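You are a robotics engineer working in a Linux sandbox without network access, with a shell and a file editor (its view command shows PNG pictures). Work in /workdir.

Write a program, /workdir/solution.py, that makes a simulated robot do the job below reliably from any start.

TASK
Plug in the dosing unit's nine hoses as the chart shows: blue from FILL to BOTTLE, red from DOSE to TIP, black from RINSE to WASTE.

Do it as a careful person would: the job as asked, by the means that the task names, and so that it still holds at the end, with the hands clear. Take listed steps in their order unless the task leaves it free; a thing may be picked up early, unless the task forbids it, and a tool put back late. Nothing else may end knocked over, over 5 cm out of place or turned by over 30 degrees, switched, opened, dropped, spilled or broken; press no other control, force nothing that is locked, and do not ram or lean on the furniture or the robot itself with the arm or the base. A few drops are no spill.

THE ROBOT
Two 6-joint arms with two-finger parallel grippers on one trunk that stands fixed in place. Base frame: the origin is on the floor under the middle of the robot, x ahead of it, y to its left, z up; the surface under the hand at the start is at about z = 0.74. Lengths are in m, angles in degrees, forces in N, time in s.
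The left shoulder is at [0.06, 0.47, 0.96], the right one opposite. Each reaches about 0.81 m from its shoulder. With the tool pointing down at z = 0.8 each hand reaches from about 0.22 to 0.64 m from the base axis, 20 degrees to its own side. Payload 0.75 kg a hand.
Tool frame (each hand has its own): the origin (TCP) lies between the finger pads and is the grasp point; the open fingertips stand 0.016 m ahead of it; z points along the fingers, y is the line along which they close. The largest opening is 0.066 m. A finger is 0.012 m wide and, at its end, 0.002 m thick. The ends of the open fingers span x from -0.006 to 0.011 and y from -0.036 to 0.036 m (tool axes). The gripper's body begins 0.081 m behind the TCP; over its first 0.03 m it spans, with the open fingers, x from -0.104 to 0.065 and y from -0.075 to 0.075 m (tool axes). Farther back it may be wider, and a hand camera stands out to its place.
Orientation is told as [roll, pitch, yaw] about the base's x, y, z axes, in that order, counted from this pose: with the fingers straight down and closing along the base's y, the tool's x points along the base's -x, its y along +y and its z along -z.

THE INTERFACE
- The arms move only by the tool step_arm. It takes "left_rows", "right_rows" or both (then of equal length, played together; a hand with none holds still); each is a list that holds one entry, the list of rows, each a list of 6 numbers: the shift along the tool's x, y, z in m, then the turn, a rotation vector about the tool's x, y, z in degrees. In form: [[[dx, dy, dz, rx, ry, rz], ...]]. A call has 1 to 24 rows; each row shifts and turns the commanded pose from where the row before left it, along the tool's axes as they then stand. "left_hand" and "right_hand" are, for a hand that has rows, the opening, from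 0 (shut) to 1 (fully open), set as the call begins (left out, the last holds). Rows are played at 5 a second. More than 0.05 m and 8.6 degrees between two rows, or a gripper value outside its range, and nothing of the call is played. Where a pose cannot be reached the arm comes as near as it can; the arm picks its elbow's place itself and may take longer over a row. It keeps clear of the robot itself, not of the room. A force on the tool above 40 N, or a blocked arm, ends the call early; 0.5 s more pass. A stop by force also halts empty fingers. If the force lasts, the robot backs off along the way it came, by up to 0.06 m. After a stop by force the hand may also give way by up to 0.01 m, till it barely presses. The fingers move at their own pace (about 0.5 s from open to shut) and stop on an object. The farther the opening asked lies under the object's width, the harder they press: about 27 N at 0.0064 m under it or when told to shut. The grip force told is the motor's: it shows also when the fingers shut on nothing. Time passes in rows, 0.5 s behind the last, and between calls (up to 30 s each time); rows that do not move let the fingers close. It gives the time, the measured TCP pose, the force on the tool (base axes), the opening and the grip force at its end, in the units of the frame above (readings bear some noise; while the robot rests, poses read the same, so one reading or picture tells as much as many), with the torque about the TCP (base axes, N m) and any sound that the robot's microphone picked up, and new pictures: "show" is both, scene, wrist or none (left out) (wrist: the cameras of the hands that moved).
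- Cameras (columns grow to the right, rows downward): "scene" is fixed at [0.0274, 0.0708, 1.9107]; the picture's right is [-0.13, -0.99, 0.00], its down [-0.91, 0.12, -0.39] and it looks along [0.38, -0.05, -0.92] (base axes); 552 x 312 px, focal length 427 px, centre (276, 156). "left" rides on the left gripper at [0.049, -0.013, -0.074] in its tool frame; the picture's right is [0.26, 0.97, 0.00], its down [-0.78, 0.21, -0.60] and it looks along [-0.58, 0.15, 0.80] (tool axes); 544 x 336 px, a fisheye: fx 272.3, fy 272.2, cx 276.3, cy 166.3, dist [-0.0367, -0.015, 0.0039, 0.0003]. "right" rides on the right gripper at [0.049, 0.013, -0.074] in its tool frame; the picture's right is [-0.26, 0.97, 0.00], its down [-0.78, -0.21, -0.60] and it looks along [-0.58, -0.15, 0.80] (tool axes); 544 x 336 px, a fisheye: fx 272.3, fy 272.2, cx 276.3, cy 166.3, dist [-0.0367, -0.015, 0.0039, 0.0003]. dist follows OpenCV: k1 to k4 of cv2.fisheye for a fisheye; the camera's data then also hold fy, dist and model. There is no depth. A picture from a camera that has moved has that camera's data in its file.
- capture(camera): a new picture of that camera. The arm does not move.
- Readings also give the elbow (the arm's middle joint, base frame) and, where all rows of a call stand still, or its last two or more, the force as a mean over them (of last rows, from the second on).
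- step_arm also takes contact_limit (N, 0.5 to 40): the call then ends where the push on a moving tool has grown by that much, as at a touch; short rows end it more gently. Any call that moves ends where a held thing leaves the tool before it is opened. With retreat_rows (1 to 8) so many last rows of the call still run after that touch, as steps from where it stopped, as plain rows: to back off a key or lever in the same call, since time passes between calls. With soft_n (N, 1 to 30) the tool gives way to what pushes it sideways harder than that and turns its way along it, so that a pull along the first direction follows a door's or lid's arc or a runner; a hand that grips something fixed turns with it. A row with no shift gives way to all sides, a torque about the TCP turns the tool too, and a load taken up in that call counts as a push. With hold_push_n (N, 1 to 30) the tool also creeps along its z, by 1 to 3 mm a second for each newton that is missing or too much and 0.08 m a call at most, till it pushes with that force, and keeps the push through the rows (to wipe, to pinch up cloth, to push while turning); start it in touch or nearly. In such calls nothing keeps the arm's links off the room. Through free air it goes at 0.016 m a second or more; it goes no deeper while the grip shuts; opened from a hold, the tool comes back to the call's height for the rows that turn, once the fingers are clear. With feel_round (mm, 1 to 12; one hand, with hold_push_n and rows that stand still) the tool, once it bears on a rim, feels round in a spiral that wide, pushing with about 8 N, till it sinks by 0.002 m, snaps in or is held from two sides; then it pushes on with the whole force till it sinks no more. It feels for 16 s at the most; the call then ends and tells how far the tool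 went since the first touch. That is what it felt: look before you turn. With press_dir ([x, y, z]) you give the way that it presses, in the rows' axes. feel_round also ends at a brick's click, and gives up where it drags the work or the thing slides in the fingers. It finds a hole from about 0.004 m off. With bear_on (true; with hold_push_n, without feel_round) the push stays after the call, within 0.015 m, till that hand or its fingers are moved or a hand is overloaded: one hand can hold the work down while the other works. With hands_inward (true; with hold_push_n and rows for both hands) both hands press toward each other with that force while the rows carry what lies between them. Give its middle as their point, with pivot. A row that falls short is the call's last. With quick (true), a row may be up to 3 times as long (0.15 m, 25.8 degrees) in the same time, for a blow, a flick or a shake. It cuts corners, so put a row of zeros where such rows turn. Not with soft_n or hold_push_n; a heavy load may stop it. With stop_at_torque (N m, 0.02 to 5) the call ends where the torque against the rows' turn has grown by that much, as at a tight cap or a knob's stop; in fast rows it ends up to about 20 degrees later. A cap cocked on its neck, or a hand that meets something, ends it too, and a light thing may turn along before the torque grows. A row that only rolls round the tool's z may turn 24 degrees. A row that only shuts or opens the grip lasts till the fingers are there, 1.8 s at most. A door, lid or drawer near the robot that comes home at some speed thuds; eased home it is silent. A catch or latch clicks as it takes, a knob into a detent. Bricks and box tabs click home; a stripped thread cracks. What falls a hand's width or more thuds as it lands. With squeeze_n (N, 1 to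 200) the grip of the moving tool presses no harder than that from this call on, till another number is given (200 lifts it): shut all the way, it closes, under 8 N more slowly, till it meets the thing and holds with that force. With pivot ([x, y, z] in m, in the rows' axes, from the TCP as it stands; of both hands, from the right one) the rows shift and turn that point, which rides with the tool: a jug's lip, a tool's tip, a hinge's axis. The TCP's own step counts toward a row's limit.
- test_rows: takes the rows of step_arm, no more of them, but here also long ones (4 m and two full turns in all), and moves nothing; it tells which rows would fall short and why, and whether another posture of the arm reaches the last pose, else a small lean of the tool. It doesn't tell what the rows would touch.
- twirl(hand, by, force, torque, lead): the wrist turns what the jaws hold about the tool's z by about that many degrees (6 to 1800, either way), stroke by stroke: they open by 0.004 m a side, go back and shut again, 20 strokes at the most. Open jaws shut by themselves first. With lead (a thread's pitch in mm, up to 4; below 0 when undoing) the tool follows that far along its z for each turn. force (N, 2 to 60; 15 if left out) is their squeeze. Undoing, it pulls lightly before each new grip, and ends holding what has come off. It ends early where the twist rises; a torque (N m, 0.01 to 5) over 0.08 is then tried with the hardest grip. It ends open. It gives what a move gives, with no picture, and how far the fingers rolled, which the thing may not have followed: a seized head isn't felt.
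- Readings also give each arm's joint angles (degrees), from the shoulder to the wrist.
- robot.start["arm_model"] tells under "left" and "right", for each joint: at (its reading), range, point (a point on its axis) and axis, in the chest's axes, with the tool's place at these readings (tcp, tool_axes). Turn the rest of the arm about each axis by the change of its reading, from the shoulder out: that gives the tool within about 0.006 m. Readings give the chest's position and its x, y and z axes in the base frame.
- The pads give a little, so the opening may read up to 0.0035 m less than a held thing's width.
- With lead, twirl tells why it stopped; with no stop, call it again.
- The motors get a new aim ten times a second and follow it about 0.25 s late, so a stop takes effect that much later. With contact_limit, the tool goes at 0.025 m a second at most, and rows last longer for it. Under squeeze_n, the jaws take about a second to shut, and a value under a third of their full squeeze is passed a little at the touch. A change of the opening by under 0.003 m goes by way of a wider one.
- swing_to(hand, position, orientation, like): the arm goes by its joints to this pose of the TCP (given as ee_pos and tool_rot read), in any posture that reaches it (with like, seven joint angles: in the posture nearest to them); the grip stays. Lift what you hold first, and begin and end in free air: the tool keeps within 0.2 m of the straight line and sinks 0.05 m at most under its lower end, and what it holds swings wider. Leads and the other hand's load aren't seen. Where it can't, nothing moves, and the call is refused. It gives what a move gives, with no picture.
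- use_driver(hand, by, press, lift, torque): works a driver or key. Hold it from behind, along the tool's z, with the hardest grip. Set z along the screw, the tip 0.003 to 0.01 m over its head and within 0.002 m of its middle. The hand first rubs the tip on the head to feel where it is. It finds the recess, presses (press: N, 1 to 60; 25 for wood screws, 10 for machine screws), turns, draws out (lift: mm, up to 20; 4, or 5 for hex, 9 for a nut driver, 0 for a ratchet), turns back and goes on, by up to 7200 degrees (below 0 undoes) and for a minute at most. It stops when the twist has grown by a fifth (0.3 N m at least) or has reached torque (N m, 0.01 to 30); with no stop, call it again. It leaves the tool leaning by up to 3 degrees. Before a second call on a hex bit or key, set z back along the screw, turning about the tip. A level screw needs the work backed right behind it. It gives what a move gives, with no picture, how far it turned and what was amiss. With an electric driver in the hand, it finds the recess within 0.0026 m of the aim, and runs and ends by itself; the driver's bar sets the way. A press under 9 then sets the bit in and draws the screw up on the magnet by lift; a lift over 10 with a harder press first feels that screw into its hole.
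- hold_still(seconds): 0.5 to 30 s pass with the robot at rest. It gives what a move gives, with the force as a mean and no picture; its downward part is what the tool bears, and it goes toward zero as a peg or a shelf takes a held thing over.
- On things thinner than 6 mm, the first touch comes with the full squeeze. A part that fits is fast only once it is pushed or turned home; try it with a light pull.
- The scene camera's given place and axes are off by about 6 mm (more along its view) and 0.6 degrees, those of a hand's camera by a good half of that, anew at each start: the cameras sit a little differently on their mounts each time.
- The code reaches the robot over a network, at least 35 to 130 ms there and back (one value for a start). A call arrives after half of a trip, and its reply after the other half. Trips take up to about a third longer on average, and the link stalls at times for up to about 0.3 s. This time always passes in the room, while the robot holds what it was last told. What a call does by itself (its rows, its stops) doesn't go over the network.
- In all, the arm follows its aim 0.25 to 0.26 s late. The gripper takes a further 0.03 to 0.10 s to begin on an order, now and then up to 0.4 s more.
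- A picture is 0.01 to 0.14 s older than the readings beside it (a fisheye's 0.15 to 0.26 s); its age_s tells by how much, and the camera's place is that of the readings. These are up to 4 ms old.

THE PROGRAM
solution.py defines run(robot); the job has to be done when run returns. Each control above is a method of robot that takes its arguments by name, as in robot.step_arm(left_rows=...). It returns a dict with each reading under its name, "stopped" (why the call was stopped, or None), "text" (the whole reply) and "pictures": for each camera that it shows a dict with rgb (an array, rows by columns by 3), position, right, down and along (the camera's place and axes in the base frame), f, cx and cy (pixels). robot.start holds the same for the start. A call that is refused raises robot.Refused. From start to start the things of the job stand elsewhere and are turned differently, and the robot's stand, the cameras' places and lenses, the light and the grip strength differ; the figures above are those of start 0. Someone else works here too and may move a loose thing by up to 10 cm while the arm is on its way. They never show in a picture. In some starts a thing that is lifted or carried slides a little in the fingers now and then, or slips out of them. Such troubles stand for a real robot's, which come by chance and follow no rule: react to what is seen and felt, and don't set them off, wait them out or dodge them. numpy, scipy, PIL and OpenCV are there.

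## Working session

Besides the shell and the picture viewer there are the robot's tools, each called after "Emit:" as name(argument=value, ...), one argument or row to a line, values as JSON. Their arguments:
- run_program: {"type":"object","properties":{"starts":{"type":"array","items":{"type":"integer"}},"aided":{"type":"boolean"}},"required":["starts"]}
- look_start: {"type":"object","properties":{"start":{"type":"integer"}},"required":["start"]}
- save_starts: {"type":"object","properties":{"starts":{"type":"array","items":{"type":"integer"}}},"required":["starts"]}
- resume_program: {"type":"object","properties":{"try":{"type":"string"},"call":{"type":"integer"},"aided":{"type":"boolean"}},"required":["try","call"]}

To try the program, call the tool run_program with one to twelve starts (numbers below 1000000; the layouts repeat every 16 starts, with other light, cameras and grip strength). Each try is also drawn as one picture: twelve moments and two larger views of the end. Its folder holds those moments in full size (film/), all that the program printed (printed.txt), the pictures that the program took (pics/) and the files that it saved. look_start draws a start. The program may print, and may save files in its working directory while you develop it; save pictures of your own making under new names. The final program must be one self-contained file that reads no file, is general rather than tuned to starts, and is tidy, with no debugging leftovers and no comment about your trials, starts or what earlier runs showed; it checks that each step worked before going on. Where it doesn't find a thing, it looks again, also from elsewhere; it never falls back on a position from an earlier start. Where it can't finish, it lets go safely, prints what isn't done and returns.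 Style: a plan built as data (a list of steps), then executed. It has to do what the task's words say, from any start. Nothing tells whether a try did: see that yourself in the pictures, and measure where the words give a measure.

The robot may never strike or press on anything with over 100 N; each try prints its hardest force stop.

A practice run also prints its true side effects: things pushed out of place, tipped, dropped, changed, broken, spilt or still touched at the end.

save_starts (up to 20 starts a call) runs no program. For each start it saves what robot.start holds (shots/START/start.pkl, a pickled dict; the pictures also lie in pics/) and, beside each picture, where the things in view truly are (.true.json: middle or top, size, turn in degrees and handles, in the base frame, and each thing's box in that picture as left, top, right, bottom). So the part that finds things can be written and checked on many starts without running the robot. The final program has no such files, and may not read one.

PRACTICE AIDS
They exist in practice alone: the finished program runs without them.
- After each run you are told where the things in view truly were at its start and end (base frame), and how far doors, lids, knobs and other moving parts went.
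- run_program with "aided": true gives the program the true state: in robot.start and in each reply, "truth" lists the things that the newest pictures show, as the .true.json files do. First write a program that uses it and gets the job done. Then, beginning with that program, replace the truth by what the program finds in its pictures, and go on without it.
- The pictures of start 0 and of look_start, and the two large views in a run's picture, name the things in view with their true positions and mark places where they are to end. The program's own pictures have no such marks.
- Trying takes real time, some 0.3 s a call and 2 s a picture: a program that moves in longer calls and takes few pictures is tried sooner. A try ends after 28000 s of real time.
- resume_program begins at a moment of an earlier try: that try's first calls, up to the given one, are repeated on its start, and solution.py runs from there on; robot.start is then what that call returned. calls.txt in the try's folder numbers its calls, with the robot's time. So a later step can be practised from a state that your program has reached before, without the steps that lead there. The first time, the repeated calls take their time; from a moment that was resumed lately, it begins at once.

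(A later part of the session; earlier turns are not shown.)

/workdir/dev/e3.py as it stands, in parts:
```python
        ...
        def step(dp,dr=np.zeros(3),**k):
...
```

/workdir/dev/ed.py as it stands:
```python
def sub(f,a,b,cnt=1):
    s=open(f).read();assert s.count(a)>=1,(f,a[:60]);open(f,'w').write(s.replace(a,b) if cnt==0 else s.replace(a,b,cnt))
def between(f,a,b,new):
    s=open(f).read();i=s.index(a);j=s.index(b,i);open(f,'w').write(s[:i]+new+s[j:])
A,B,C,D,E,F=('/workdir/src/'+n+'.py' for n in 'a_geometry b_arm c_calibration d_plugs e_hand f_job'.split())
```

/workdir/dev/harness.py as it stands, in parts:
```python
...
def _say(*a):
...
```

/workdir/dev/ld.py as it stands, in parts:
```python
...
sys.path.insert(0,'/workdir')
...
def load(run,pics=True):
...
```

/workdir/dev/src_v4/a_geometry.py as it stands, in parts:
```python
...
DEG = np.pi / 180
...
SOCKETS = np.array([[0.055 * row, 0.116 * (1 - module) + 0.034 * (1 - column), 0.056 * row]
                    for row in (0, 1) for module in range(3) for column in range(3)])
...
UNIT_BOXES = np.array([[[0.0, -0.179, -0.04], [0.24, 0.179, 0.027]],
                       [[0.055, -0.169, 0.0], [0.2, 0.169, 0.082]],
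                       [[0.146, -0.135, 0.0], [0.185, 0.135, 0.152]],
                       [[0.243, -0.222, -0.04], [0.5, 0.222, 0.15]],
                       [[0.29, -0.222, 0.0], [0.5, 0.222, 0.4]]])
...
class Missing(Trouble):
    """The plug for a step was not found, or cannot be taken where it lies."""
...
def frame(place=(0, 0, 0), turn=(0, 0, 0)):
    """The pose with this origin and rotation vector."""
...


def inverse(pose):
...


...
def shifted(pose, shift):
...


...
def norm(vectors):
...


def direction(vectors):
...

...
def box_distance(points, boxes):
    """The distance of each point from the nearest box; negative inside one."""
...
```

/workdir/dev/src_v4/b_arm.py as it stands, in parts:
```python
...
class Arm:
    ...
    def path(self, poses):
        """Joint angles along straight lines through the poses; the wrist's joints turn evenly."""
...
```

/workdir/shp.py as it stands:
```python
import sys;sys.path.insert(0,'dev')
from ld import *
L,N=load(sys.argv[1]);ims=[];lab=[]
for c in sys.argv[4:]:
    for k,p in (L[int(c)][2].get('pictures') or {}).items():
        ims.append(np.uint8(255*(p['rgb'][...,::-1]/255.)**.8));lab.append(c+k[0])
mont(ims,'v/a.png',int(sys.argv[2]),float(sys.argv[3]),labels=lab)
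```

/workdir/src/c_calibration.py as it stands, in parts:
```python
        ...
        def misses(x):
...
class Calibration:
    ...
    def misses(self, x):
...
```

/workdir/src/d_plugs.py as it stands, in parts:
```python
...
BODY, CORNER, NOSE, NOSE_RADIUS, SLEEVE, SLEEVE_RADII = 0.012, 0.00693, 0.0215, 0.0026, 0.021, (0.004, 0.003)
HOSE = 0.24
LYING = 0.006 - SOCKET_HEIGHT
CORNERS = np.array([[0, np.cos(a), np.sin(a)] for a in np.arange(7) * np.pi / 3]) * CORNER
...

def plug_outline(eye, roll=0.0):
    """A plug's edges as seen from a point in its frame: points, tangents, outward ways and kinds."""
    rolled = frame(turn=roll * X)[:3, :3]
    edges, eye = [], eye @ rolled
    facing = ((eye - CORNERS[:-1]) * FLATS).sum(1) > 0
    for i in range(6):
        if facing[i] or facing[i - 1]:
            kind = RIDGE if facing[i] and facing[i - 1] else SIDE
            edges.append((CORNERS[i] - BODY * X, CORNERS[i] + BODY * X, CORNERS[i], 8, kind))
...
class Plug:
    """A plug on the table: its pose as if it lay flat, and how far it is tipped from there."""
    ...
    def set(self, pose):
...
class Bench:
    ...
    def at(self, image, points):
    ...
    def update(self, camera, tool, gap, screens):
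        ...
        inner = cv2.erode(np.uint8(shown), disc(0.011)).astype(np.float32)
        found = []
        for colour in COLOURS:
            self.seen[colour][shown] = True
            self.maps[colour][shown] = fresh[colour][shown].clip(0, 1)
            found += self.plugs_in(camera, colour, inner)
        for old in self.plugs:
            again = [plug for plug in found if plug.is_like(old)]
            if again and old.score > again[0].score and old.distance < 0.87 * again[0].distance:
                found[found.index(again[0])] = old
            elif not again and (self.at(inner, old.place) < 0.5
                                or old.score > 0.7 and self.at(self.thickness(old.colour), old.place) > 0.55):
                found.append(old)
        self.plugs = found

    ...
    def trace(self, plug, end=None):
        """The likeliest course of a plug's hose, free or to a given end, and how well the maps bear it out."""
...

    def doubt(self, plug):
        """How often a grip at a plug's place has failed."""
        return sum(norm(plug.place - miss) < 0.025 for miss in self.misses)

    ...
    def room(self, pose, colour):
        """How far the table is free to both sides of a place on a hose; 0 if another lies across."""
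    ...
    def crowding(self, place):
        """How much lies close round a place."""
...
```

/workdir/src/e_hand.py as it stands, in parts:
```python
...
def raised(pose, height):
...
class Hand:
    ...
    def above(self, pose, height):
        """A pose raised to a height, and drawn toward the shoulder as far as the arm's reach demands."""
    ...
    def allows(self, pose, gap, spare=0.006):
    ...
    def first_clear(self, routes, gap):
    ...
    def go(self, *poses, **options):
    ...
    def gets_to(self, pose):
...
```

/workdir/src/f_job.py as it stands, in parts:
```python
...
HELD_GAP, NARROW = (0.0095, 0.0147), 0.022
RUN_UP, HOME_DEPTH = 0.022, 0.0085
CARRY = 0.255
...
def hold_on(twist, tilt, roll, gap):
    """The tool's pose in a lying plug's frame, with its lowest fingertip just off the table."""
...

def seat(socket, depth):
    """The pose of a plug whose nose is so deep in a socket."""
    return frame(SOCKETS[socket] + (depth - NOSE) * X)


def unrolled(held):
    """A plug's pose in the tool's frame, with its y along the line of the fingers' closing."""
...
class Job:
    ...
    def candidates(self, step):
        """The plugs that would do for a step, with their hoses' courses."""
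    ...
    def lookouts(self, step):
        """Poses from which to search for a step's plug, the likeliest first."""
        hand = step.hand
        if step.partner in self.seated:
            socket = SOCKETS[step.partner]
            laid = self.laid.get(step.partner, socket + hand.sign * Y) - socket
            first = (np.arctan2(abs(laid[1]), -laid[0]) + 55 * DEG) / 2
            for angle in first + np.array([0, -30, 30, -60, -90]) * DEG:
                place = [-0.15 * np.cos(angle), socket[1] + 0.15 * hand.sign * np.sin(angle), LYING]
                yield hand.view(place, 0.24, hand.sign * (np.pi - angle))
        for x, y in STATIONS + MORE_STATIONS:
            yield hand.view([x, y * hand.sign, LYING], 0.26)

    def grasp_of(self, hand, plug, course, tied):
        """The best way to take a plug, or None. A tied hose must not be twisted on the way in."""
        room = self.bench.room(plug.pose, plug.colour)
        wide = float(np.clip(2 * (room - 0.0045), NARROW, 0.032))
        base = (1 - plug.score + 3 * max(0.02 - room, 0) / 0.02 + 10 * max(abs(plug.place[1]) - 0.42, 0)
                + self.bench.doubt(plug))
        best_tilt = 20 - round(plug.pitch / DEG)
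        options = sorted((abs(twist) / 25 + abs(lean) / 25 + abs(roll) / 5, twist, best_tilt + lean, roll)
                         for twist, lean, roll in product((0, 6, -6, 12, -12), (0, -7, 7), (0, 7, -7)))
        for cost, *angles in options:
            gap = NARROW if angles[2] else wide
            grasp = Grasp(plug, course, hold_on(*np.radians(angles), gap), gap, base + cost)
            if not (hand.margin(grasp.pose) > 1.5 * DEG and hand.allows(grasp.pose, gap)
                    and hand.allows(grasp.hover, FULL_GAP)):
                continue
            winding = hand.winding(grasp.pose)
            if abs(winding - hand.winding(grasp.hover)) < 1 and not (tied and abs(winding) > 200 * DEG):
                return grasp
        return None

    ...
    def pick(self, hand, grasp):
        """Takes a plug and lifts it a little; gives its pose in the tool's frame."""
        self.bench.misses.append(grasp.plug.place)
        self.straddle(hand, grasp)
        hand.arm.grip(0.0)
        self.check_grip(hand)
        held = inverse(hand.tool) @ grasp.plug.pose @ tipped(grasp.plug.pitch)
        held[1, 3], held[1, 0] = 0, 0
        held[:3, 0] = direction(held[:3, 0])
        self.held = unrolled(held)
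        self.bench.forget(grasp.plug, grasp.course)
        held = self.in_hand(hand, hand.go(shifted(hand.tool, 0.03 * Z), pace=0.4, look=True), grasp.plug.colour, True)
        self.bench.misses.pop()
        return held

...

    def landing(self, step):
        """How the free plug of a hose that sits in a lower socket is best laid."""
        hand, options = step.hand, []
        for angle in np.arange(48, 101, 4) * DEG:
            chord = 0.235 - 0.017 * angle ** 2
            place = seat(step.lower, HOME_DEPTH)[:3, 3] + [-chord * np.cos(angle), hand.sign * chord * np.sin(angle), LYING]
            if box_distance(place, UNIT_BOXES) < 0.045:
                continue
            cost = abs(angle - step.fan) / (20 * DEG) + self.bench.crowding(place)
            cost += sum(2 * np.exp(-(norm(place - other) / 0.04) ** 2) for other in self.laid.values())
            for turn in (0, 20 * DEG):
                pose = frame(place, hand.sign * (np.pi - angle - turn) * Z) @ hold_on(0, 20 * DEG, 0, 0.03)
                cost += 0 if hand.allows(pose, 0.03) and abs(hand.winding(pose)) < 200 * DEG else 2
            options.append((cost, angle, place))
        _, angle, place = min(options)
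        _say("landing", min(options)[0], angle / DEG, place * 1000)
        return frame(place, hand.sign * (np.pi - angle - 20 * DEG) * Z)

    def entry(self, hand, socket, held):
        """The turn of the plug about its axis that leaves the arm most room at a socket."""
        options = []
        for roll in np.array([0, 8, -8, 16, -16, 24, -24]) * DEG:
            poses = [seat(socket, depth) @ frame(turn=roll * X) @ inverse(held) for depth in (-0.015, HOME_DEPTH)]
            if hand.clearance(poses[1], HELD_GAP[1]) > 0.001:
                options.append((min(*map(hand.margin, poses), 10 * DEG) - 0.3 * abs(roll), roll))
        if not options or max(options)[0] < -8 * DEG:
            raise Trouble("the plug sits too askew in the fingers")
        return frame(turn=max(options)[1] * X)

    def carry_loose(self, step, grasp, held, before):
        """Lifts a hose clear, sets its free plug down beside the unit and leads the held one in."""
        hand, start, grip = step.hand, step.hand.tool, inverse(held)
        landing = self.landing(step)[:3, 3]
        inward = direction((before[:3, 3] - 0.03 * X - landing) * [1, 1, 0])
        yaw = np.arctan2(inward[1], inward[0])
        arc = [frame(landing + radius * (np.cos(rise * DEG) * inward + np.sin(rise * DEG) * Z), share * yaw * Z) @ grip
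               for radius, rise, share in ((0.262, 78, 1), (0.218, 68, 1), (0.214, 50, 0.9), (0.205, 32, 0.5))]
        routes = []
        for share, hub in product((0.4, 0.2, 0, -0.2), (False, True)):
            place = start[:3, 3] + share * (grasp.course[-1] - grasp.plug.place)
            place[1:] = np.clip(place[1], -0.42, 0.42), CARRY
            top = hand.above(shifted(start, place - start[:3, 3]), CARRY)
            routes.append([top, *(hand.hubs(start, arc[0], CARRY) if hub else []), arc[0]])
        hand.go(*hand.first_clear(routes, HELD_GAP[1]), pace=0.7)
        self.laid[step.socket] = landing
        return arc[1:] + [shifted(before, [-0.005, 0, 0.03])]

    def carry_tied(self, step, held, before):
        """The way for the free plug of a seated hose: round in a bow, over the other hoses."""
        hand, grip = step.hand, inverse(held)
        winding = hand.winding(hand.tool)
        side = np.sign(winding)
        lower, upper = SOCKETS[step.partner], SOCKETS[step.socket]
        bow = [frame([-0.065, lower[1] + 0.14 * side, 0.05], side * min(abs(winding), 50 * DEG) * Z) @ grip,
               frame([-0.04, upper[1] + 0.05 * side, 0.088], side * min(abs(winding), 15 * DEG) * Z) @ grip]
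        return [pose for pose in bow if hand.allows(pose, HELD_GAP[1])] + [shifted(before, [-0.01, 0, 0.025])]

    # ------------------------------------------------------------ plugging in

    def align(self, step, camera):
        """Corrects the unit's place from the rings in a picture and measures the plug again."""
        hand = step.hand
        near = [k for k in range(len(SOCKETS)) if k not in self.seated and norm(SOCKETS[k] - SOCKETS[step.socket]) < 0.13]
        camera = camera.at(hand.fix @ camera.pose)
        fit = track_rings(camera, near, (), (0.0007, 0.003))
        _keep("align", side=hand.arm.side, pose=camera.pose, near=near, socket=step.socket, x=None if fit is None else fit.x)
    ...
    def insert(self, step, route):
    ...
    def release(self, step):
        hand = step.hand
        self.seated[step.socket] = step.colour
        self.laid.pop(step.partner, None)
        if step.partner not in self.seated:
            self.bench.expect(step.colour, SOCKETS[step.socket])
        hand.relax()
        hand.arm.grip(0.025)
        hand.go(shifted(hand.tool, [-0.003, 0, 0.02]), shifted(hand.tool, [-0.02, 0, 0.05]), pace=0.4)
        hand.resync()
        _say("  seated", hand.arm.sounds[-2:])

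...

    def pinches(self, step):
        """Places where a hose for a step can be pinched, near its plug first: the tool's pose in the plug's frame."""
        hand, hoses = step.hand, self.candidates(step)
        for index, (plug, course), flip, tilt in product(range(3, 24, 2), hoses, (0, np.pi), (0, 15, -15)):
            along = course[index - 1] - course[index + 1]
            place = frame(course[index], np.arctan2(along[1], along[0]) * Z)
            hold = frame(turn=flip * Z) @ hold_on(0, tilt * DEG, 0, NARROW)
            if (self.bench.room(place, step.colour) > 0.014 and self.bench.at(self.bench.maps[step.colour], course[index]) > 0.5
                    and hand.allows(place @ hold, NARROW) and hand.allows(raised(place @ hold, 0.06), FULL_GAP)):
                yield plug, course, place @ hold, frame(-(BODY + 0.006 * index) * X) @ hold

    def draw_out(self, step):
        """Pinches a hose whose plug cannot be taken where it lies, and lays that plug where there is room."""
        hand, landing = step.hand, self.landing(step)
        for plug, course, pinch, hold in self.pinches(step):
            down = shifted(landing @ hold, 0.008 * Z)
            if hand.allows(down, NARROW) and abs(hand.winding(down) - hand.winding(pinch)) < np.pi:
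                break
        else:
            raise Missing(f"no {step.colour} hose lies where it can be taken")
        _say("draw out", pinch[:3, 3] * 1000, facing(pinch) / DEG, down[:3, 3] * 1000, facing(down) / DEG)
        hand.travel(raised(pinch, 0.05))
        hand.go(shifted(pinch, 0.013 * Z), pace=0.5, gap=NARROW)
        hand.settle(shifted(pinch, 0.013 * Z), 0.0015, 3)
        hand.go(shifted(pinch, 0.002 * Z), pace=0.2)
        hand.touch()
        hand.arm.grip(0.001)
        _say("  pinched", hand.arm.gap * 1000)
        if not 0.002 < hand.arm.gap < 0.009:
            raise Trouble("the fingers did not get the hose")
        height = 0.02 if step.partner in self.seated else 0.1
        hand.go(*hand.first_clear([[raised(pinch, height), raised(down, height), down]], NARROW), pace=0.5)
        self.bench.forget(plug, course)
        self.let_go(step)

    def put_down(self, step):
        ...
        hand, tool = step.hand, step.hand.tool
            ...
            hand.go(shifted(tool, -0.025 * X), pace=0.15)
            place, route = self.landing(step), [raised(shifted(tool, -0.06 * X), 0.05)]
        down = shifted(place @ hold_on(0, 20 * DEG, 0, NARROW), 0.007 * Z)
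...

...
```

View /workdir/v/a.png

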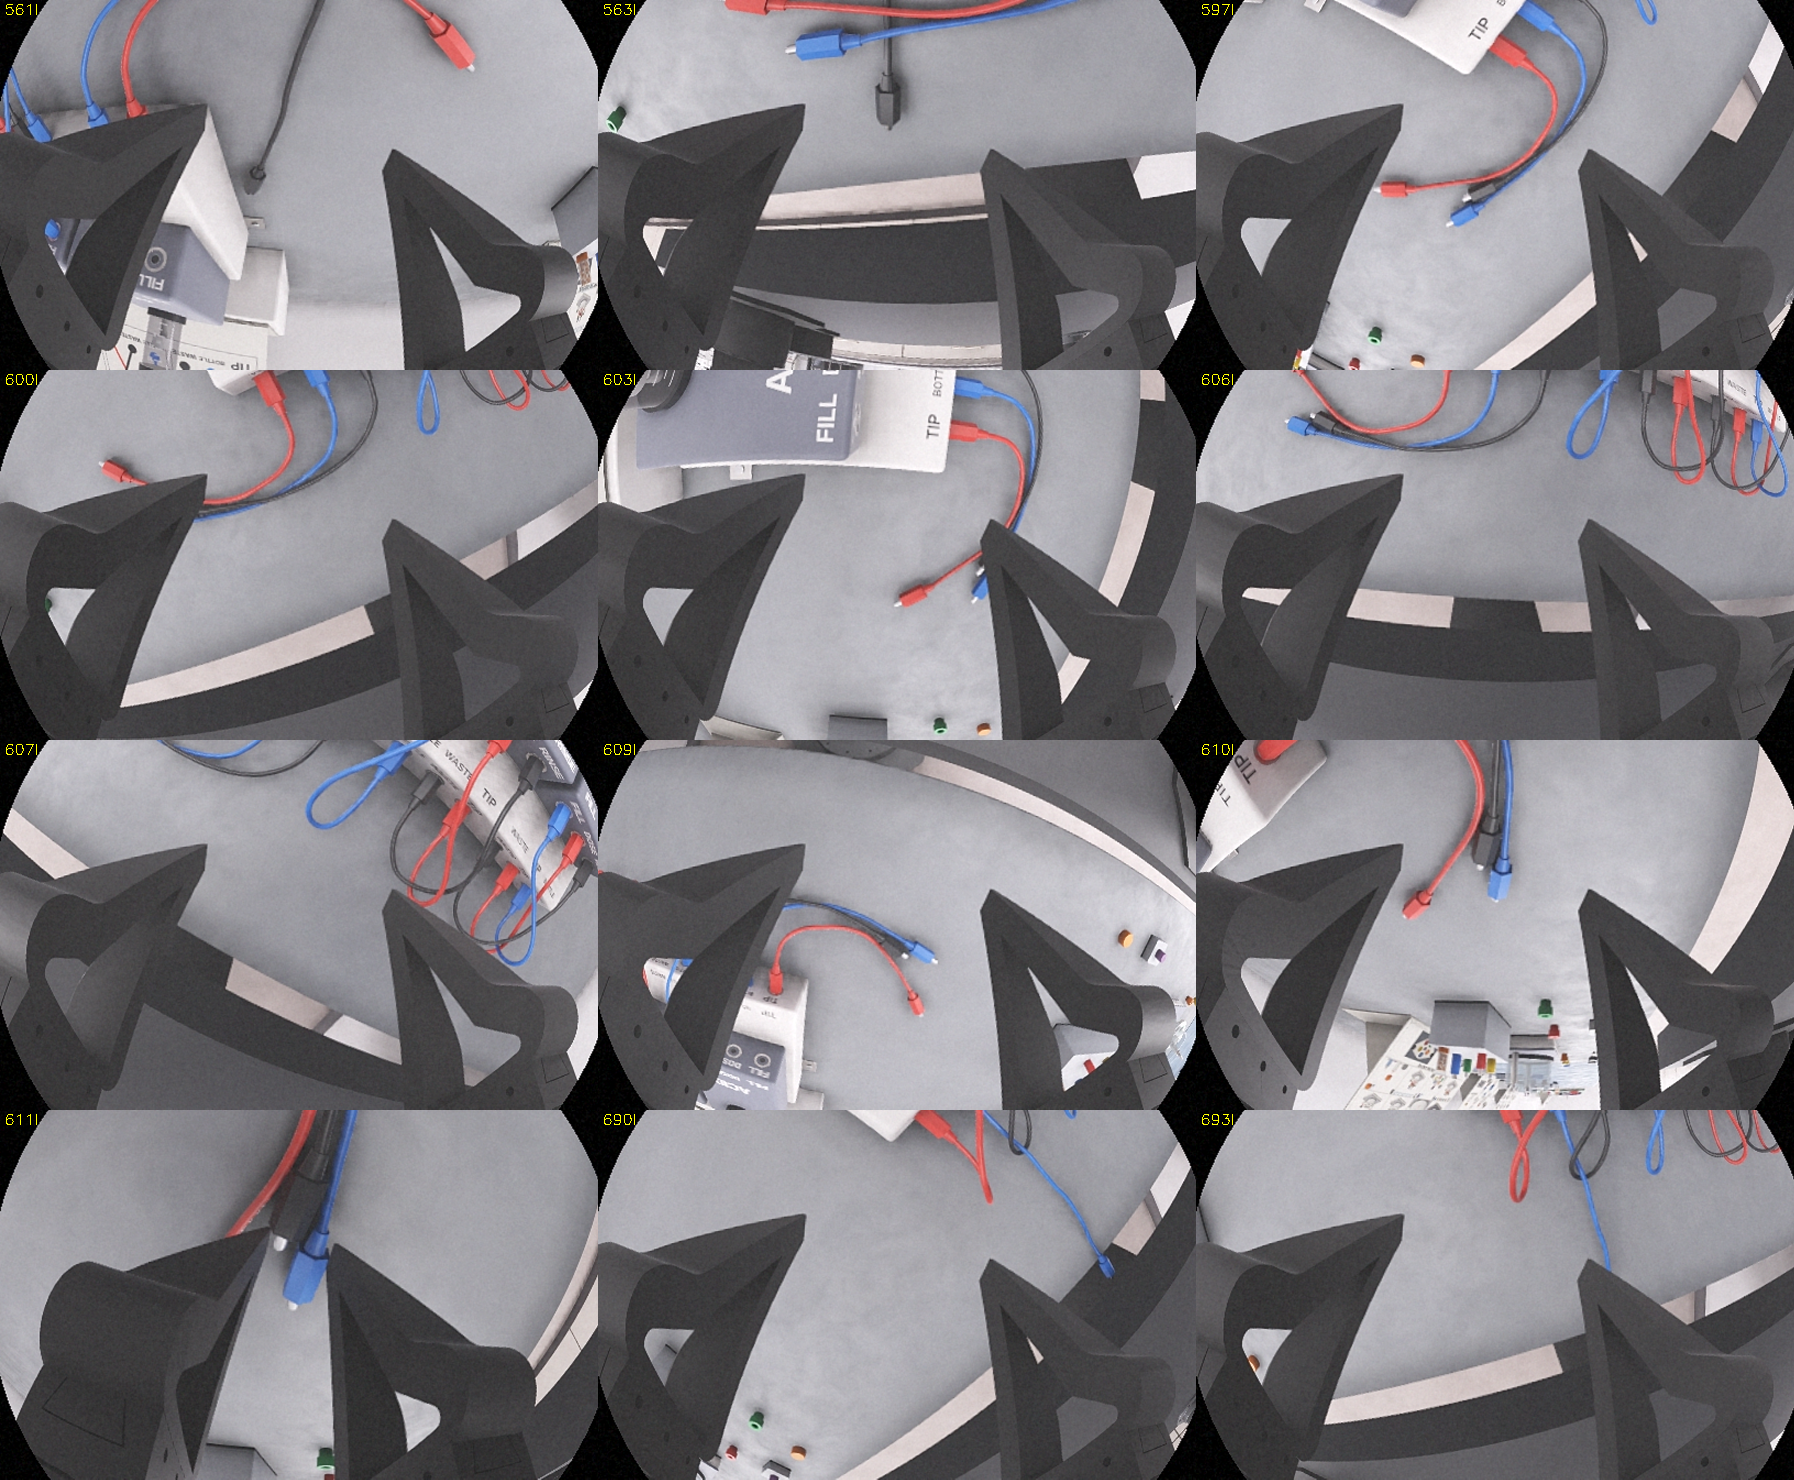

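```bash
cd /workdir && ls runs/019_start28; cat > t45.py <<'E'
import sys,re,glob
import numpy as np
for r in sorted(sum((glob.glob('runs/'+a+'*') for a in sys.argv[1:]),[])):
    T=open(r+'/dbg.txt').read().split('=====')[1:]; laid={}; out=[]
    for t in T:
        h=t.split('\n')[0].split(); key=(h[0],h[3]); up=h[4] in('FILL','DOSE','RINSE')
        hov=re.findall(r'hover \[\s*(\S+)\s+(\S+).*?\] (\S+) pitch (\S+) cost (\S+)',t); land=re.findall(r'landing (\S+) (\S+) \[\s*(\S+)\s+(\S+)',t)
        tr=re.findall(r'TROUBLE (.{25})',t)
        if not up and land: laid[key]=[float(x) for x in land[0]]
        if up and hov and key in laid:
            c,a,x,y=laid.pop(key); X,Y,H,P,C=map(float,hov[0])
            out.append(f"{key[0][:3]}{key[1][:2]}{h[5][0]} a{a:.0f}(c{c:.1f}) d{X-x:+.0f},{(Y-y)*np.sign(y):+.0f} h{H*np.sign(y):.0f} c{C:.1f}"+('!'*len(tr)))
        elif hov and float(hov[-1][4])>1.2: out.append(f"[loose c{hov[-1][4]}{'!'*len(tr)}]")
    print(r[5:],' | '.join(out))
E
python3 t45.py 016 017_start7 017_start10 019
```

```text
calls.txt
dbg.txt
film
film.png
log.pkl
pics
printed.txt
solution.py
016_start4 bluALl a76(c0.3) d-31,-29 h74 c0.1 | redALr a76(c0.2) d-30,-28 h75 c0.1 | blaALr a60(c1.1) d-16,-14 h108 c1.8 | bluHAr a92(c0.1) d-56,-26 h56 c0.1 | redHAr a64(c0.8) d-28,-24 h100 c0.1 | blaHAr a52(c0.6) d-9,-17 h111 c0.5 | blaACl a64(c1.2) d-24,-25 h95 c0.1 | redACl a92(c0.0) d-44,-25 h54 c1.6 | bluACl a68(c0.6) d+0,-25 h75 c0.1
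016_start6 bluALl a76(c0.2) d-30,-31 h75 c0.1 | redALr a76(c0.2) d-32,-28 h75 c0.1 | blaALr a60(c0.2) d-18,-22 h99 c0.5 | bluHAr a92(c0.6) d-49,-22 h52 c0.1 | redHAr a64(c0.9) d-41,-34 h108 c0.3 | blaHAr a52(c0.6) d-19,-24 h113 c0.4 | [loose c1.66] | blaACl a56(c0.6) d-10,-34 h109 c0.4 | redACl a92(c0.8) d-92,-18 h80 c0.1 | bluACl a80(c1.3) d-47,-19 h79 c0.0
017_start10 bluALl a76(c0.9) d-23,-29 h71 c0.1 | redALr a76(c0.3) d-38,-25 h77 c0.0 | blaALr a64(c1.9) d-19,-22 h90 c0.4 | [loose c3.45] | bluHAr a92(c0.0) d-52,-23 h55 c1.8 | redHAr a64(c0.9) d-30,-29 h98 c0.1 | blaHAr a56(c0.6) d-20,-24 h106 c0.3 | [loose c1.8] | blaACl a60(c0.1) d-21,-29 h103 c0.4 | redACl a92(c0.8) d-37,-14 h53 c0.0 | bluACl a100(c1.8) d-73,-10 h70 c0.1
017_start7 bluALl a68(c1.1) d-28,-28 h89 c0.1 | redALr a76(c0.2) d-40,-27 h80 c0.1 | blaALr a60(c0.2) d-18,-23 h97 c0.4 | bluHAr a92(c0.4) d-54,-25 h58 c0.0 | redHAr a76(c0.3) d-37,-28 h77 c0.3 | blaHAr a60(c0.1) d-12,-19 h95 c0.2 | [loose c2.03] | blaACl a64(c0.5) d+19,-25 h-6 c0.5 | redACl a92(c0.1) d-85,-20 h75 c0.1 | bluACl a76(c0.3) d-62,-32 h93 c0.1
019_start24 bluALl a76(c0.2) d-31,-28 h74 c0.1 | redALr a68(c0.6) d-26,-26 h89 c0.1 | blaALr a60(c0.6) d-19,-22 h99 c0.3 | bluHAr a92(c0.2) d-58,-21 h61 c0.1 | redHAr a76(c0.5) d-33,-28 h75 c0.0 | blaHAr a60(c0.1) d-13,-19 h97 c0.1 | [loose c1.49] | blaACl a64(c0.5) d-41,-32 h104 c0.1 | redACl a92(c0.0) d-59,-23 h60 c0.1 | bluACl a76(c0.2) d-38,-23 h80 c0.1
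019_start25 bluALl a76(c0.8) d-29,-13 h81 c1.0! | redALr a76(c0.5) d-33,-17 h75 c1.1 | blaALr a60(c1.2) d-43,-38 h113 c0.4 | [loose c1.65] | [loose c1.82] | bluHAr a92(c0.6) d+55,-68 h13 c0.0 | redHAr a56(c1.1) d-9,-18 h103 c1.3 | blaHAr a72(c0.9) d-35,-26 h81 c0.1!! | [loose c2.01] | [loose c1.69] | blaACl a88(c1.9) d-51,-23 h64 c1.8 | redACl a92(c0.1) d-56,-9 h72 c0.1 | bluACl a76(c0.2) d-47,-23 h86 c0.1
019_start27 bluALl a76(c0.2) d-35,-29 h76 c0.2 | redALr a60(c1.0) d-18,-24 h96 c1.7 | blaALr a60(c1.1) d-5,-14 h89 c0.3 | [loose c1.69] | bluHAr a92(c0.0) d-57,-28 h56 c0.0 | redHAr a76(c0.2) d-35,-22 h78 c0.3 | blaHAr a60(c0.2) d-18,-21 h98 c0.3 | [loose c2.41] | blaACl a60(c0.1) d-16,-22 h98 c0.2 | redACl a92(c0.2) d-71,-13 h76 c0.1 | bluACl a76(c1.1) d-35,-17 h85 c0.2
019_start28 bluALl a72(c0.7) d-28,-26 h82 c0.1 | redALr a76(c0.2) d-67,-50 h-175 c1.6 | blaALr a64(c1.9) d+15,-9 h70 c1.8 | bluHAr a92(c0.7) d+64,-115 h-13 c1.6!!! | redHAr a76(c1.1) d-22,-30 h69 c4.0 | blaHAr a56(c0.4) d-10,-19 h103 c0.2 | [loose c2.14] | [loose c1.79] | [loose c1.88] | blaACl a88(c1.9) d-47,-16 h60 c1.9! | redACl a92(c0.0) d+5,-31 h38 c0.1
019_start29 bluALl a76(c1.1) d-41,-29 h75 c0.1 | redALr a76(c0.4) d-37,-31 h76 c0.0 | blaALr a60(c0.2) d-16,-21 h97 c0.5 | bluHAr a92(c0.1) d-60,-25 h59 c0.0 | redHAr a76(c0.2) d-39,-28 h77 c0.3 | blaHAr a60(c0.1) d-19,-23 h99 c0.2 | blaACl a60(c0.1) d+7,-353 h-103 c2.7 | redACl a92(c0.0) d-107,-19 h80 c1.7 | bluACl a76(c0.2) d-45,-23 h83 c0.1
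019_start31 bluALl a76(c0.3) d-28,-27 h75 c0.1 | redALr a76(c0.5) d-39,-29 h77 c0.1 | blaALr a60(c0.2) d-22,-24 h101 c0.4 | bluHAr a92(c0.0) d-88,-23 h73 c0.0 | redHAr a76(c0.2) d-50,-30 h82 c0.1 | blaHAr a60(c0.1) d-21,-23 h100 c0.2 | [loose c1.61] | [loose c1.53] | blaACl a64(c0.9) d-21,-30 h101 c0.6 | redACl a92(c0.1) d-58,-24 h54 c0.1 | bluACl a76(c0.6) d-35,-27 h77 c0.1
```

```bash
cd /workdir && awk -F'[][ ]' '$2>=424 && $2<=452' runs/019_start25/dbg.txt | grep -v -E "touch|steer|push" | cut -c1-170;  awk -F'[][ ]' '$2>=234 && $2<=252 || $2>=325 && $2<=350' runs/019_start24/dbg.txt | grep -v -E "touch|steer|push" | uniq -f2 | cut -c1-170; python3 shp.py 019_start25 3 1.1 428 429 434 435 436 442; cp v/a.png v/b.png;  python3 - <<'E'
import sys;sys.path.insert(0,'dev')
from ld import *
L,N=load('019_start24',False)
print([c for k,c,d in N if k=='look' and c<350])
E
```

```text
[427 709.4]   seated ['heard: snap', 'heard: snap']
[427 709.4] ===== black hose into HARDNESS RINSE right
[427 709.4] hover [-112.77 -253.77  -28.  ] -80.97 pitch 0.61 cost 0.15 gap 32.0
[429 717.0]   relocate [ 8.51 -4.24  0.  ] [ 1.35  0.93 -5.73] 0.16
[429 717.0] TROUBLE the plug is no longer where it lay
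[434 727.5] hover [-112.77 -253.77  -28.  ] -80.97 pitch 0.61 cost 1.15 gap 32.0
[436 735.7]   relocate [ 5.15 -4.42  0.  ] [ 3.19 -0.47 -8.7 ] 0.16
[436 735.7] TROUBLE the plug is no longer where it lay
[441 746.1] hover [-112.77 -253.77  -28.  ] -80.97 pitch 0.61 cost 2.15 gap 32.0
[443 754.3]   relocate [ 9.86 -2.64  2.02] [ -1.47  11.52 -10.88] 0.18
[449 760.9]   down -0.48 [-1.78  2.38  0.  ] [-3.9 -1.9  5.6]
[451 764.6]   held [-2.5  -0.08  8.35] off [-0.5  -0.08  0.48  2.6   0.74  0.37] scores 0.37 0.41  13.0
[452 769.8]   align 18 [ 0.23 -0.02  0.57]
[452 769.8]   held [-2.41 -0.14  8.4 ] off [-0.07 -0.05 -0.09  2.66  0.89  0.01] scores 0.27 0.28  13.0
[240 403.3]   seated ['heard: snap', 'heard: snap']
[240 403.3] ===== blue hose into HARDNESS BOTTLE right
[240 403.3] search
[250 441.8] TROUBLE no blue plug lies where it can be taken
[250 441.8] ===== red hose into HARDNESS TIP right
[250 441.8] hover [ -43.98 -229.89  -28.  ] 162.01 pitch 0.0 cost 0.03 gap 32.0
[325 563.4] search
[331 586.8] TROUBLE no blue plug lies where it can be taken
[331 586.8] landing 0.23 92.0 [  -6.33 -341.05  -28.  ]
[331 586.8] draw out [ -48.43 -176.45  -16.73] -14.44 [ -16.44 -316.04   -8.73] 112.0
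[340 599.1]   pinched 2.6
[347 620.3] hover [ -66.4 -356.   -28. ] -124.3 pitch 0.0 cost 0.04 gap 32.0
[350 631.6]   relocate [-0.07  0.21 -0.  ] [-0.94  1.29 -0.26] 0.52
[10, 11, 12, 13, 22, 23, 24, 25, 27, 72, 73, 108, 142, 177, 178, 210, 241, 242, 243, 244, 245, 246, 247, 248, 249, 250, 252, 288, 322, 323, 324, 325, 326, 327, 328, 329, 330, 331, 347, 349]
```

View /workdir/v/b.png

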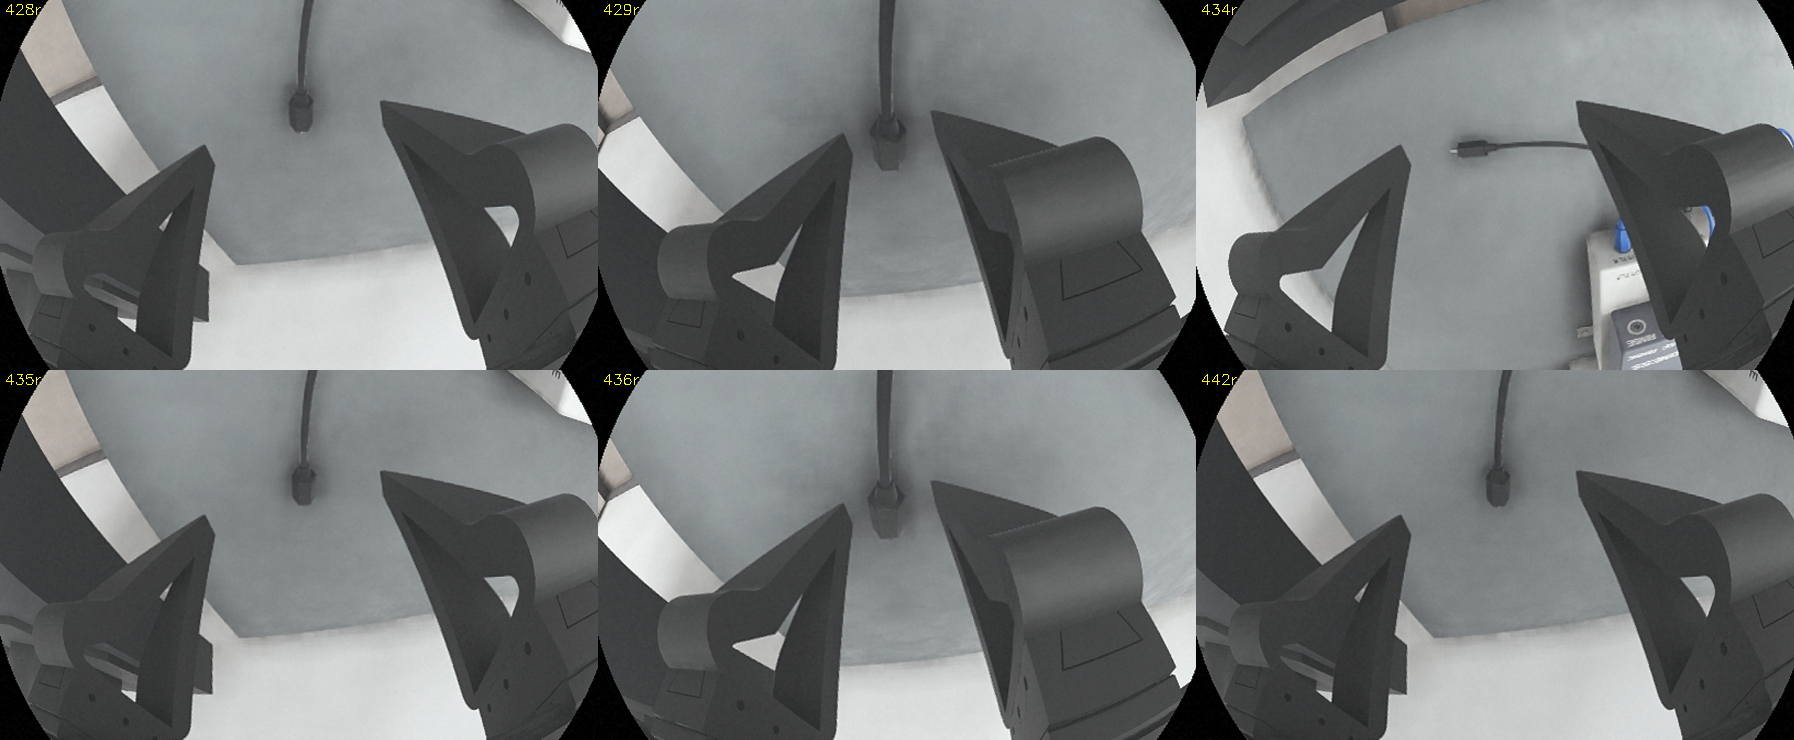

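```bash
cd /workdir && python3 shp.py 019_start24 3 1.1 22 23 241 242 245 331; python3 - <<'E'
import sys;sys.path.insert(0,'dev')
from ld import *
L,N=load('019_start24',False)
for k,c,d in N:
    if k=='look' and c in (25,250,331): print(c,[(col,(p[:2,3]*1000).round().tolist(),round(np.degrees(np.arctan2(p[1,0],p[0,0]))),round(float(s),2)) for col,p,s in d['plugs'] if col=='blue'])
E
```

```text
25 [('blue', [157.0, -230.0], -16, 0.86), ('blue', [-74.0, -171.0], 166, 0.96), ('blue', [-49.0, 419.0], 175, 0.95), ('blue', [191.0, 398.0], -5, 0.88), ('blue', [176.0, 252.0], 17, 0.88), ('blue', [-55.0, 183.0], -163, 0.97)]
250 [('blue', [-74.0, -170.0], 166, 0.95), ('blue', [156.0, -231.0], -14, 0.88), ('blue', [-55.0, 181.0], -163, 0.92), ('blue', [176.0, 254.0], 16, 0.91)]
331 [('blue', [157.0, -230.0], -15, 0.94), ('blue', [-75.0, -170.0], 166, 0.98), ('blue', [-55.0, 181.0], -163, 0.92), ('blue', [176.0, 254.0], 16, 0.91)]
```

View /workdir/v/a.png

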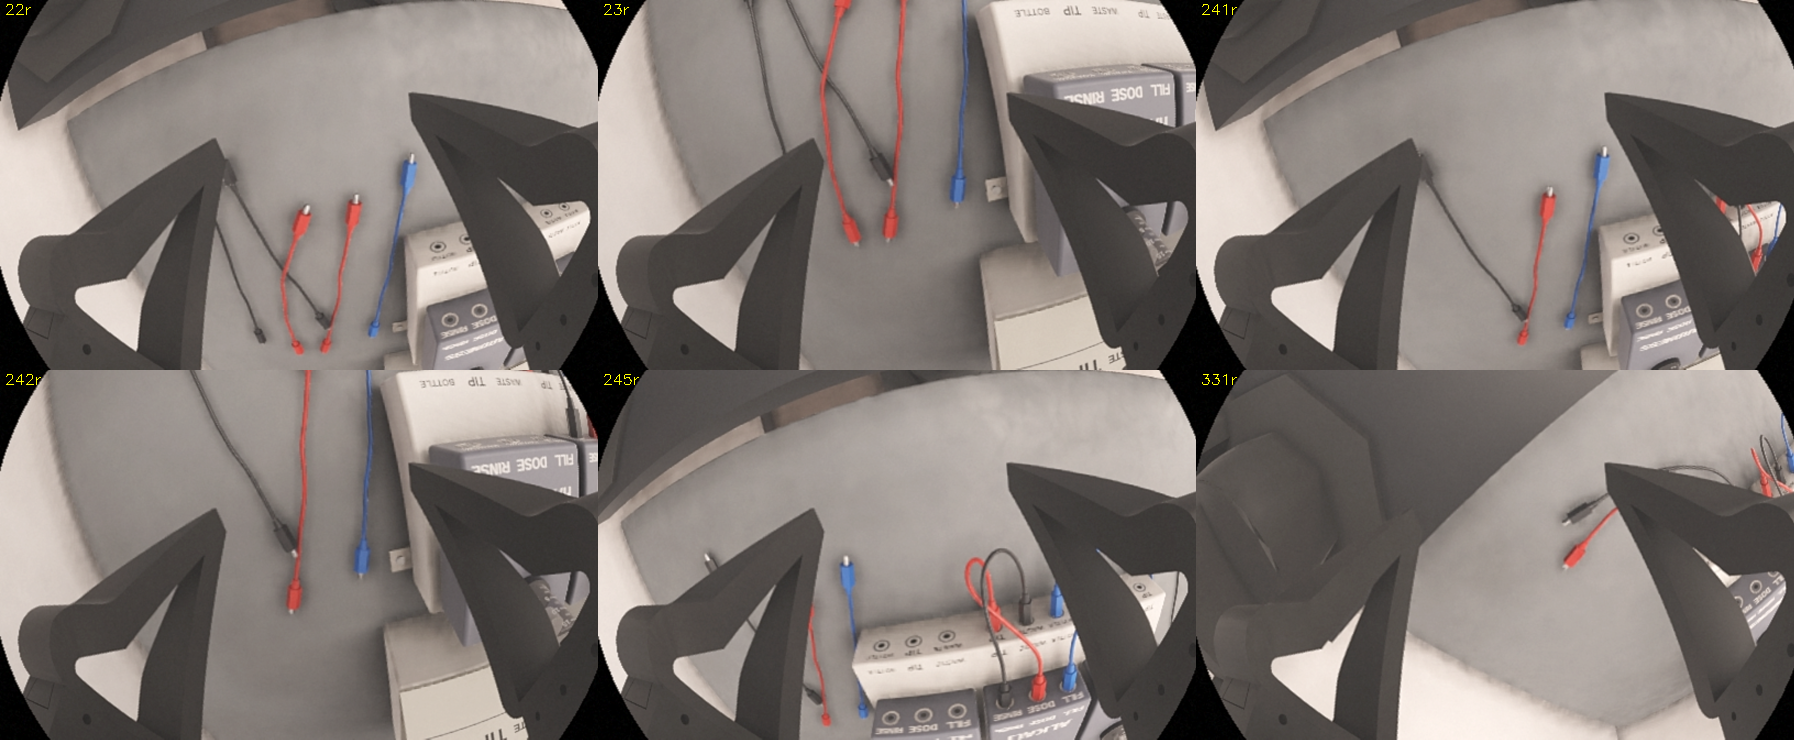

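```bash
cd /workdir && cat > e1.py <<'E'
import sys; sys.path.insert(0,'dev')
from ed import *
# stale poses
sub(D,'''            if again and old.score > again[0].score and old.distance < 0.87 * again[0].distance:
''','''            if (again and norm(old.place - again[0].place) < 0.004
                    and old.score > again[0].score and old.distance < 0.87 * again[0].distance):
''')
sub(D,'''    def doubt(self, plug):''','''    def hose_from(self, colour, socket):
        """The same from the hose's course alone, for when its free plug is not to be seen."""
        course, support = self.trace(Plug(colour, 0, 0).set(seat(socket, HOME_DEPTH)))
        way = direction(course[-1] - course[-3])
        plug = Plug(colour, 0, 0).set(frame(course[-1] + BODY * way, np.arctan2(way[1], way[0]) * Z))
        return (plug, course[::-1]) if support > 0.58 else None

    def doubt(self, plug):''')
sub(F,'''def seat(socket, depth):
    """The pose of a plug whose nose is so deep in a socket."""
    return frame(SOCKETS[socket] + (depth - NOSE) * X)


''','')
sub(F,'RUN_UP, HOME_DEPTH = 0.022, 0.0085','RUN_UP = 0.022')
sub(D,'HOSE = 0.24\n','HOSE, HOME_DEPTH = 0.24, 0.0085\n')
sub(D,'''def plug_outline(''','''def seat(socket, depth):
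    """The pose of a plug whose nose is so deep in a socket."""
    return frame(SOCKETS[socket] + (depth - NOSE) * X)


def plug_outline(''')
sub(F,'''        room = self.bench.room(plug.pose, plug.colour)
        wide = float(np.clip(2 * (room - 0.0045), NARROW, 0.032))
        base = (1 - plug.score + 3 * max(0.02 - room, 0) / 0.02 + 10 * max(abs(plug.place[1]) - 0.42, 0)
                + self.bench.doubt(plug))
''','''        room, doubt = self.bench.room(plug.pose, plug.colour), self.bench.doubt(plug)
        wide = float(np.clip(2 * (room - 0.0045), NARROW, 0.032))
        base = 1 - plug.score + 3 * max(0.02 - room, 0) / 0.02 + 10 * max(abs(plug.place[1]) - 0.42, 0) + doubt
        if doubt and base > 2.5:
            return None
''')
sub(F,'''        self.bench.misses.append(grasp.plug.place)
''','''        self.bench.plugs.remove(grasp.plug)
        self.bench.misses.append(grasp.plug.place)
''')
between(F,'''    def landing(self, step):''','''    def entry(''','''    def landing(self, step):
        """Where best to set down the free plug of a hose in a lower socket, and the pose that it springs back to."""
        hand, options = step.hand, []
        for angle in np.arange(48, 101, 4) * DEG:
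            chord = 0.235 - 0.017 * angle ** 2
            place = seat(step.lower, HOME_DEPTH)[:3, 3] + [-chord * np.cos(angle), hand.sign * chord * np.sin(angle), LYING]
            rest = frame(place - [0.066 * (angle - 44 * DEG), 0.026 * hand.sign, 0], hand.sign * (np.pi - 1.36 * angle) * Z)
            if box_distance(place, UNIT_BOXES) < 0.045:
                continue
            cost = abs(angle - step.fan) / (20 * DEG) + self.bench.crowding(rest[:3, 3]) + self.bench.crowding(place) / 4
            cost += sum(2 * np.exp(-(norm(rest[:3, 3] - other) / 0.035) ** 2) for other in self.laid.values())
            for turn in (0, 10 * DEG):
                pose = rest @ hold_on(hand.sign * turn, 20 * DEG, 0, 0.03)
                cost += 0 if hand.allows(pose, 0.03) and abs(hand.winding(pose)) < 200 * DEG else 2
            options.append((cost, angle, place, rest))
        _say("landing", min(options)[0], min(options)[1] / DEG, min(options)[3][:3, 3] * 1000, [round(o[0], 1) for o in options])
        return min(options)[2:]

''')
sub(F,'''        landing = self.landing(step)[:3, 3]
''','''        landing, rest = self.landing(step)
''')
sub(F,'self.laid[step.socket] = landing\n','self.laid[step.socket] = rest[:3, 3]\n')
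sub(F,'first = (np.arctan2(abs(laid[1]), -laid[0]) + 55 * DEG) / 2','first = (np.arctan2(abs(laid[1]), -laid[0]) + 65 * DEG) / 2')
between(F,'''        hand, grip = step.hand, inverse(held)
        winding = hand.winding(hand.tool)''','''    # ------------------------------------------------------------ plugging in''','''        hand, start, grip = step.hand, step.hand.tool, inverse(held)
        lower, upper, winding = SOCKETS[step.partner], SOCKETS[step.socket], hand.winding(start)
        side = np.sign(winding if abs(winding) > np.pi / 2 else start[1, 3] - lower[1])
        bow = [frame([-0.065, lower[1] + 0.14 * side, 0.05], np.clip(winding, -50 * DEG, 50 * DEG) * Z) @ grip,
               frame([-0.04, upper[1] + 0.05 * side, 0.088], np.clip(winding, -15 * DEG, 15 * DEG) * Z) @ grip]
        bow = [pose for pose in bow if hand.allows(pose, HELD_GAP[1])] + [shifted(before, [-0.01, 0, 0.025])]
        lifts = [[], [shifted(start, [-0.01, 0, 0.04])], [shifted(start, [-0.03, 0.02 * side, 0.06])]]
        return hand.first_clear([lift + bow for lift in lifts], HELD_GAP[1])

''')
sub(F,'''        hand.go(shifted(hand.tool, [-0.003, 0, 0.02]), shifted(hand.tool, [-0.02, 0, 0.05]), pace=0.4)
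''','''        clear = hand.tool @ frame(-0.022 * Z)
        hand.go(clear, hand.above(shifted(clear, [-0.013, 0, 0.03]), 0), pace=0.4)
''')
between(F,'''    def pinches(self, step):''','''        _say("draw out"''','''    def pinches(self, step):
        """Places where a hose for a step can be pinched, near its plug first: the tool's pose in the plug's frame."""
        hand, hoses, tied = step.hand, self.candidates(step), step.partner in self.seated
        if tied and not hoses:
            hoses = filter(None, [self.bench.hose_from(step.colour, step.partner)])
        for index, (plug, course), flip, tilt in product(range(3, 16 if tied else 24), hoses, (0, np.pi), (0, 15, -15)):
            along = course[index - 1] - course[index + 1]
            place = frame(course[index], np.arctan2(along[1], along[0]) * Z)
            hold = frame(turn=flip * Z) @ hold_on(0, tilt * DEG, 0, NARROW)
            if (self.bench.room(place, step.colour) > 0.014 and self.bench.at(self.bench.maps[step.colour], course[index]) > 0.5
                    and hand.allows(place @ hold, NARROW) and hand.gets_to(raised(place @ hold, 0.05))):
                yield plug, course, place @ hold, frame(-(BODY + 0.006 * index) * X) @ hold

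    def draw_out(self, step):
        """Pinches a hose whose plug cannot be taken where it lies, and lays that plug where there is room."""
        hand, (_, rest) = step.hand, self.landing(step)
        for plug, course, pinch, hold in self.pinches(step):
            down = shifted(rest @ hold, 0.008 * Z)
            if hand.allows(down, NARROW) and abs(hand.winding(down) - hand.winding(pinch)) < np.pi:
                break
        else:
            self.bench.misses.clear()
            raise Missing(f"no {step.colour} hose lies where it can be taken")
''')
sub(F,'''            place, route = self.landing(step), [raised(shifted(tool, -0.06 * X), 0.05)]''','''            place, route = self.landing(step)[1], [raised(shifted(tool, -0.06 * X), 0.05)]''')
E
python3 e1.py; python3 dev/names.py; cat dev/mkx.sh; ls dev; cat t26.py
```

```text
undefined {} {}
unused []
#!/bin/bash
cd /workdir; cat src/*.py $1 dev/harness.py > solution.py; echo "_STEPS = 99" >> solution.py; python3 -m py_compile solution.py
base.py
e1.py
e2.py
e3.py
ed.py
g1.py
harness.py
ld.py
mk.sh
mkx.sh
names.py
plug0.py
replay.py
rings0.py
src_v1
src_v2
src_v3
src_v4
vis0.py
x2.py
x3.py
x4.py
x5.py
import sys,time;sys.path.insert(0,'dev')
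from ld import *
S=src()
def drawbench(b,path=None):
    im=np.dstack([b.maps['blue'],b.maps['black']*0.8,b.maps['red']])*200+40*b.seen['black'][...,None];im=np.uint8(im.clip(0,255)).copy()
    for p in b.plugs:
        a,c=np.int32(b.cells(S.carried(p.pose,[[0,0,0],[.03,0,0]])));cv2.arrowedLine(im,tuple(map(int,a)),tuple(map(int,c)),(255,255,255),1)
    im=np.ascontiguousarray(im[::-1,::-1])
    for p in b.plugs:
        a=np.int32(b.cells(p.place));cv2.putText(im,'%d'%(p.score*100),(im.shape[1]-int(a[0])+5,im.shape[0]-int(a[1])),0,.4,(0,255,255))
    return im
if __name__=='__main__':
    ims=[];lab=[]
    for arg in sys.argv[1:]:
        run,*upto=arg.split(':');upto=list(map(int,upto))
        L,N=load(run);b=S.Bench();t=time.time()
        for kind,c,k in N:
            if kind=='look':
                while upto and c>upto[0]: ims.append(drawbench(b));lab.append(f'{run} {upto.pop(0)}')
                if not upto: break
                b.update(S.Camera(dict(L[c][2]['pictures'][k['side']]),k['pose']),k['tool'],0.066,k['seated'])
        if upto: ims.append(drawbench(b));lab.append(f'{run} end')
        print(time.time()-t)
    mont(ims,'v/a.png',2,1,labels=lab)
```

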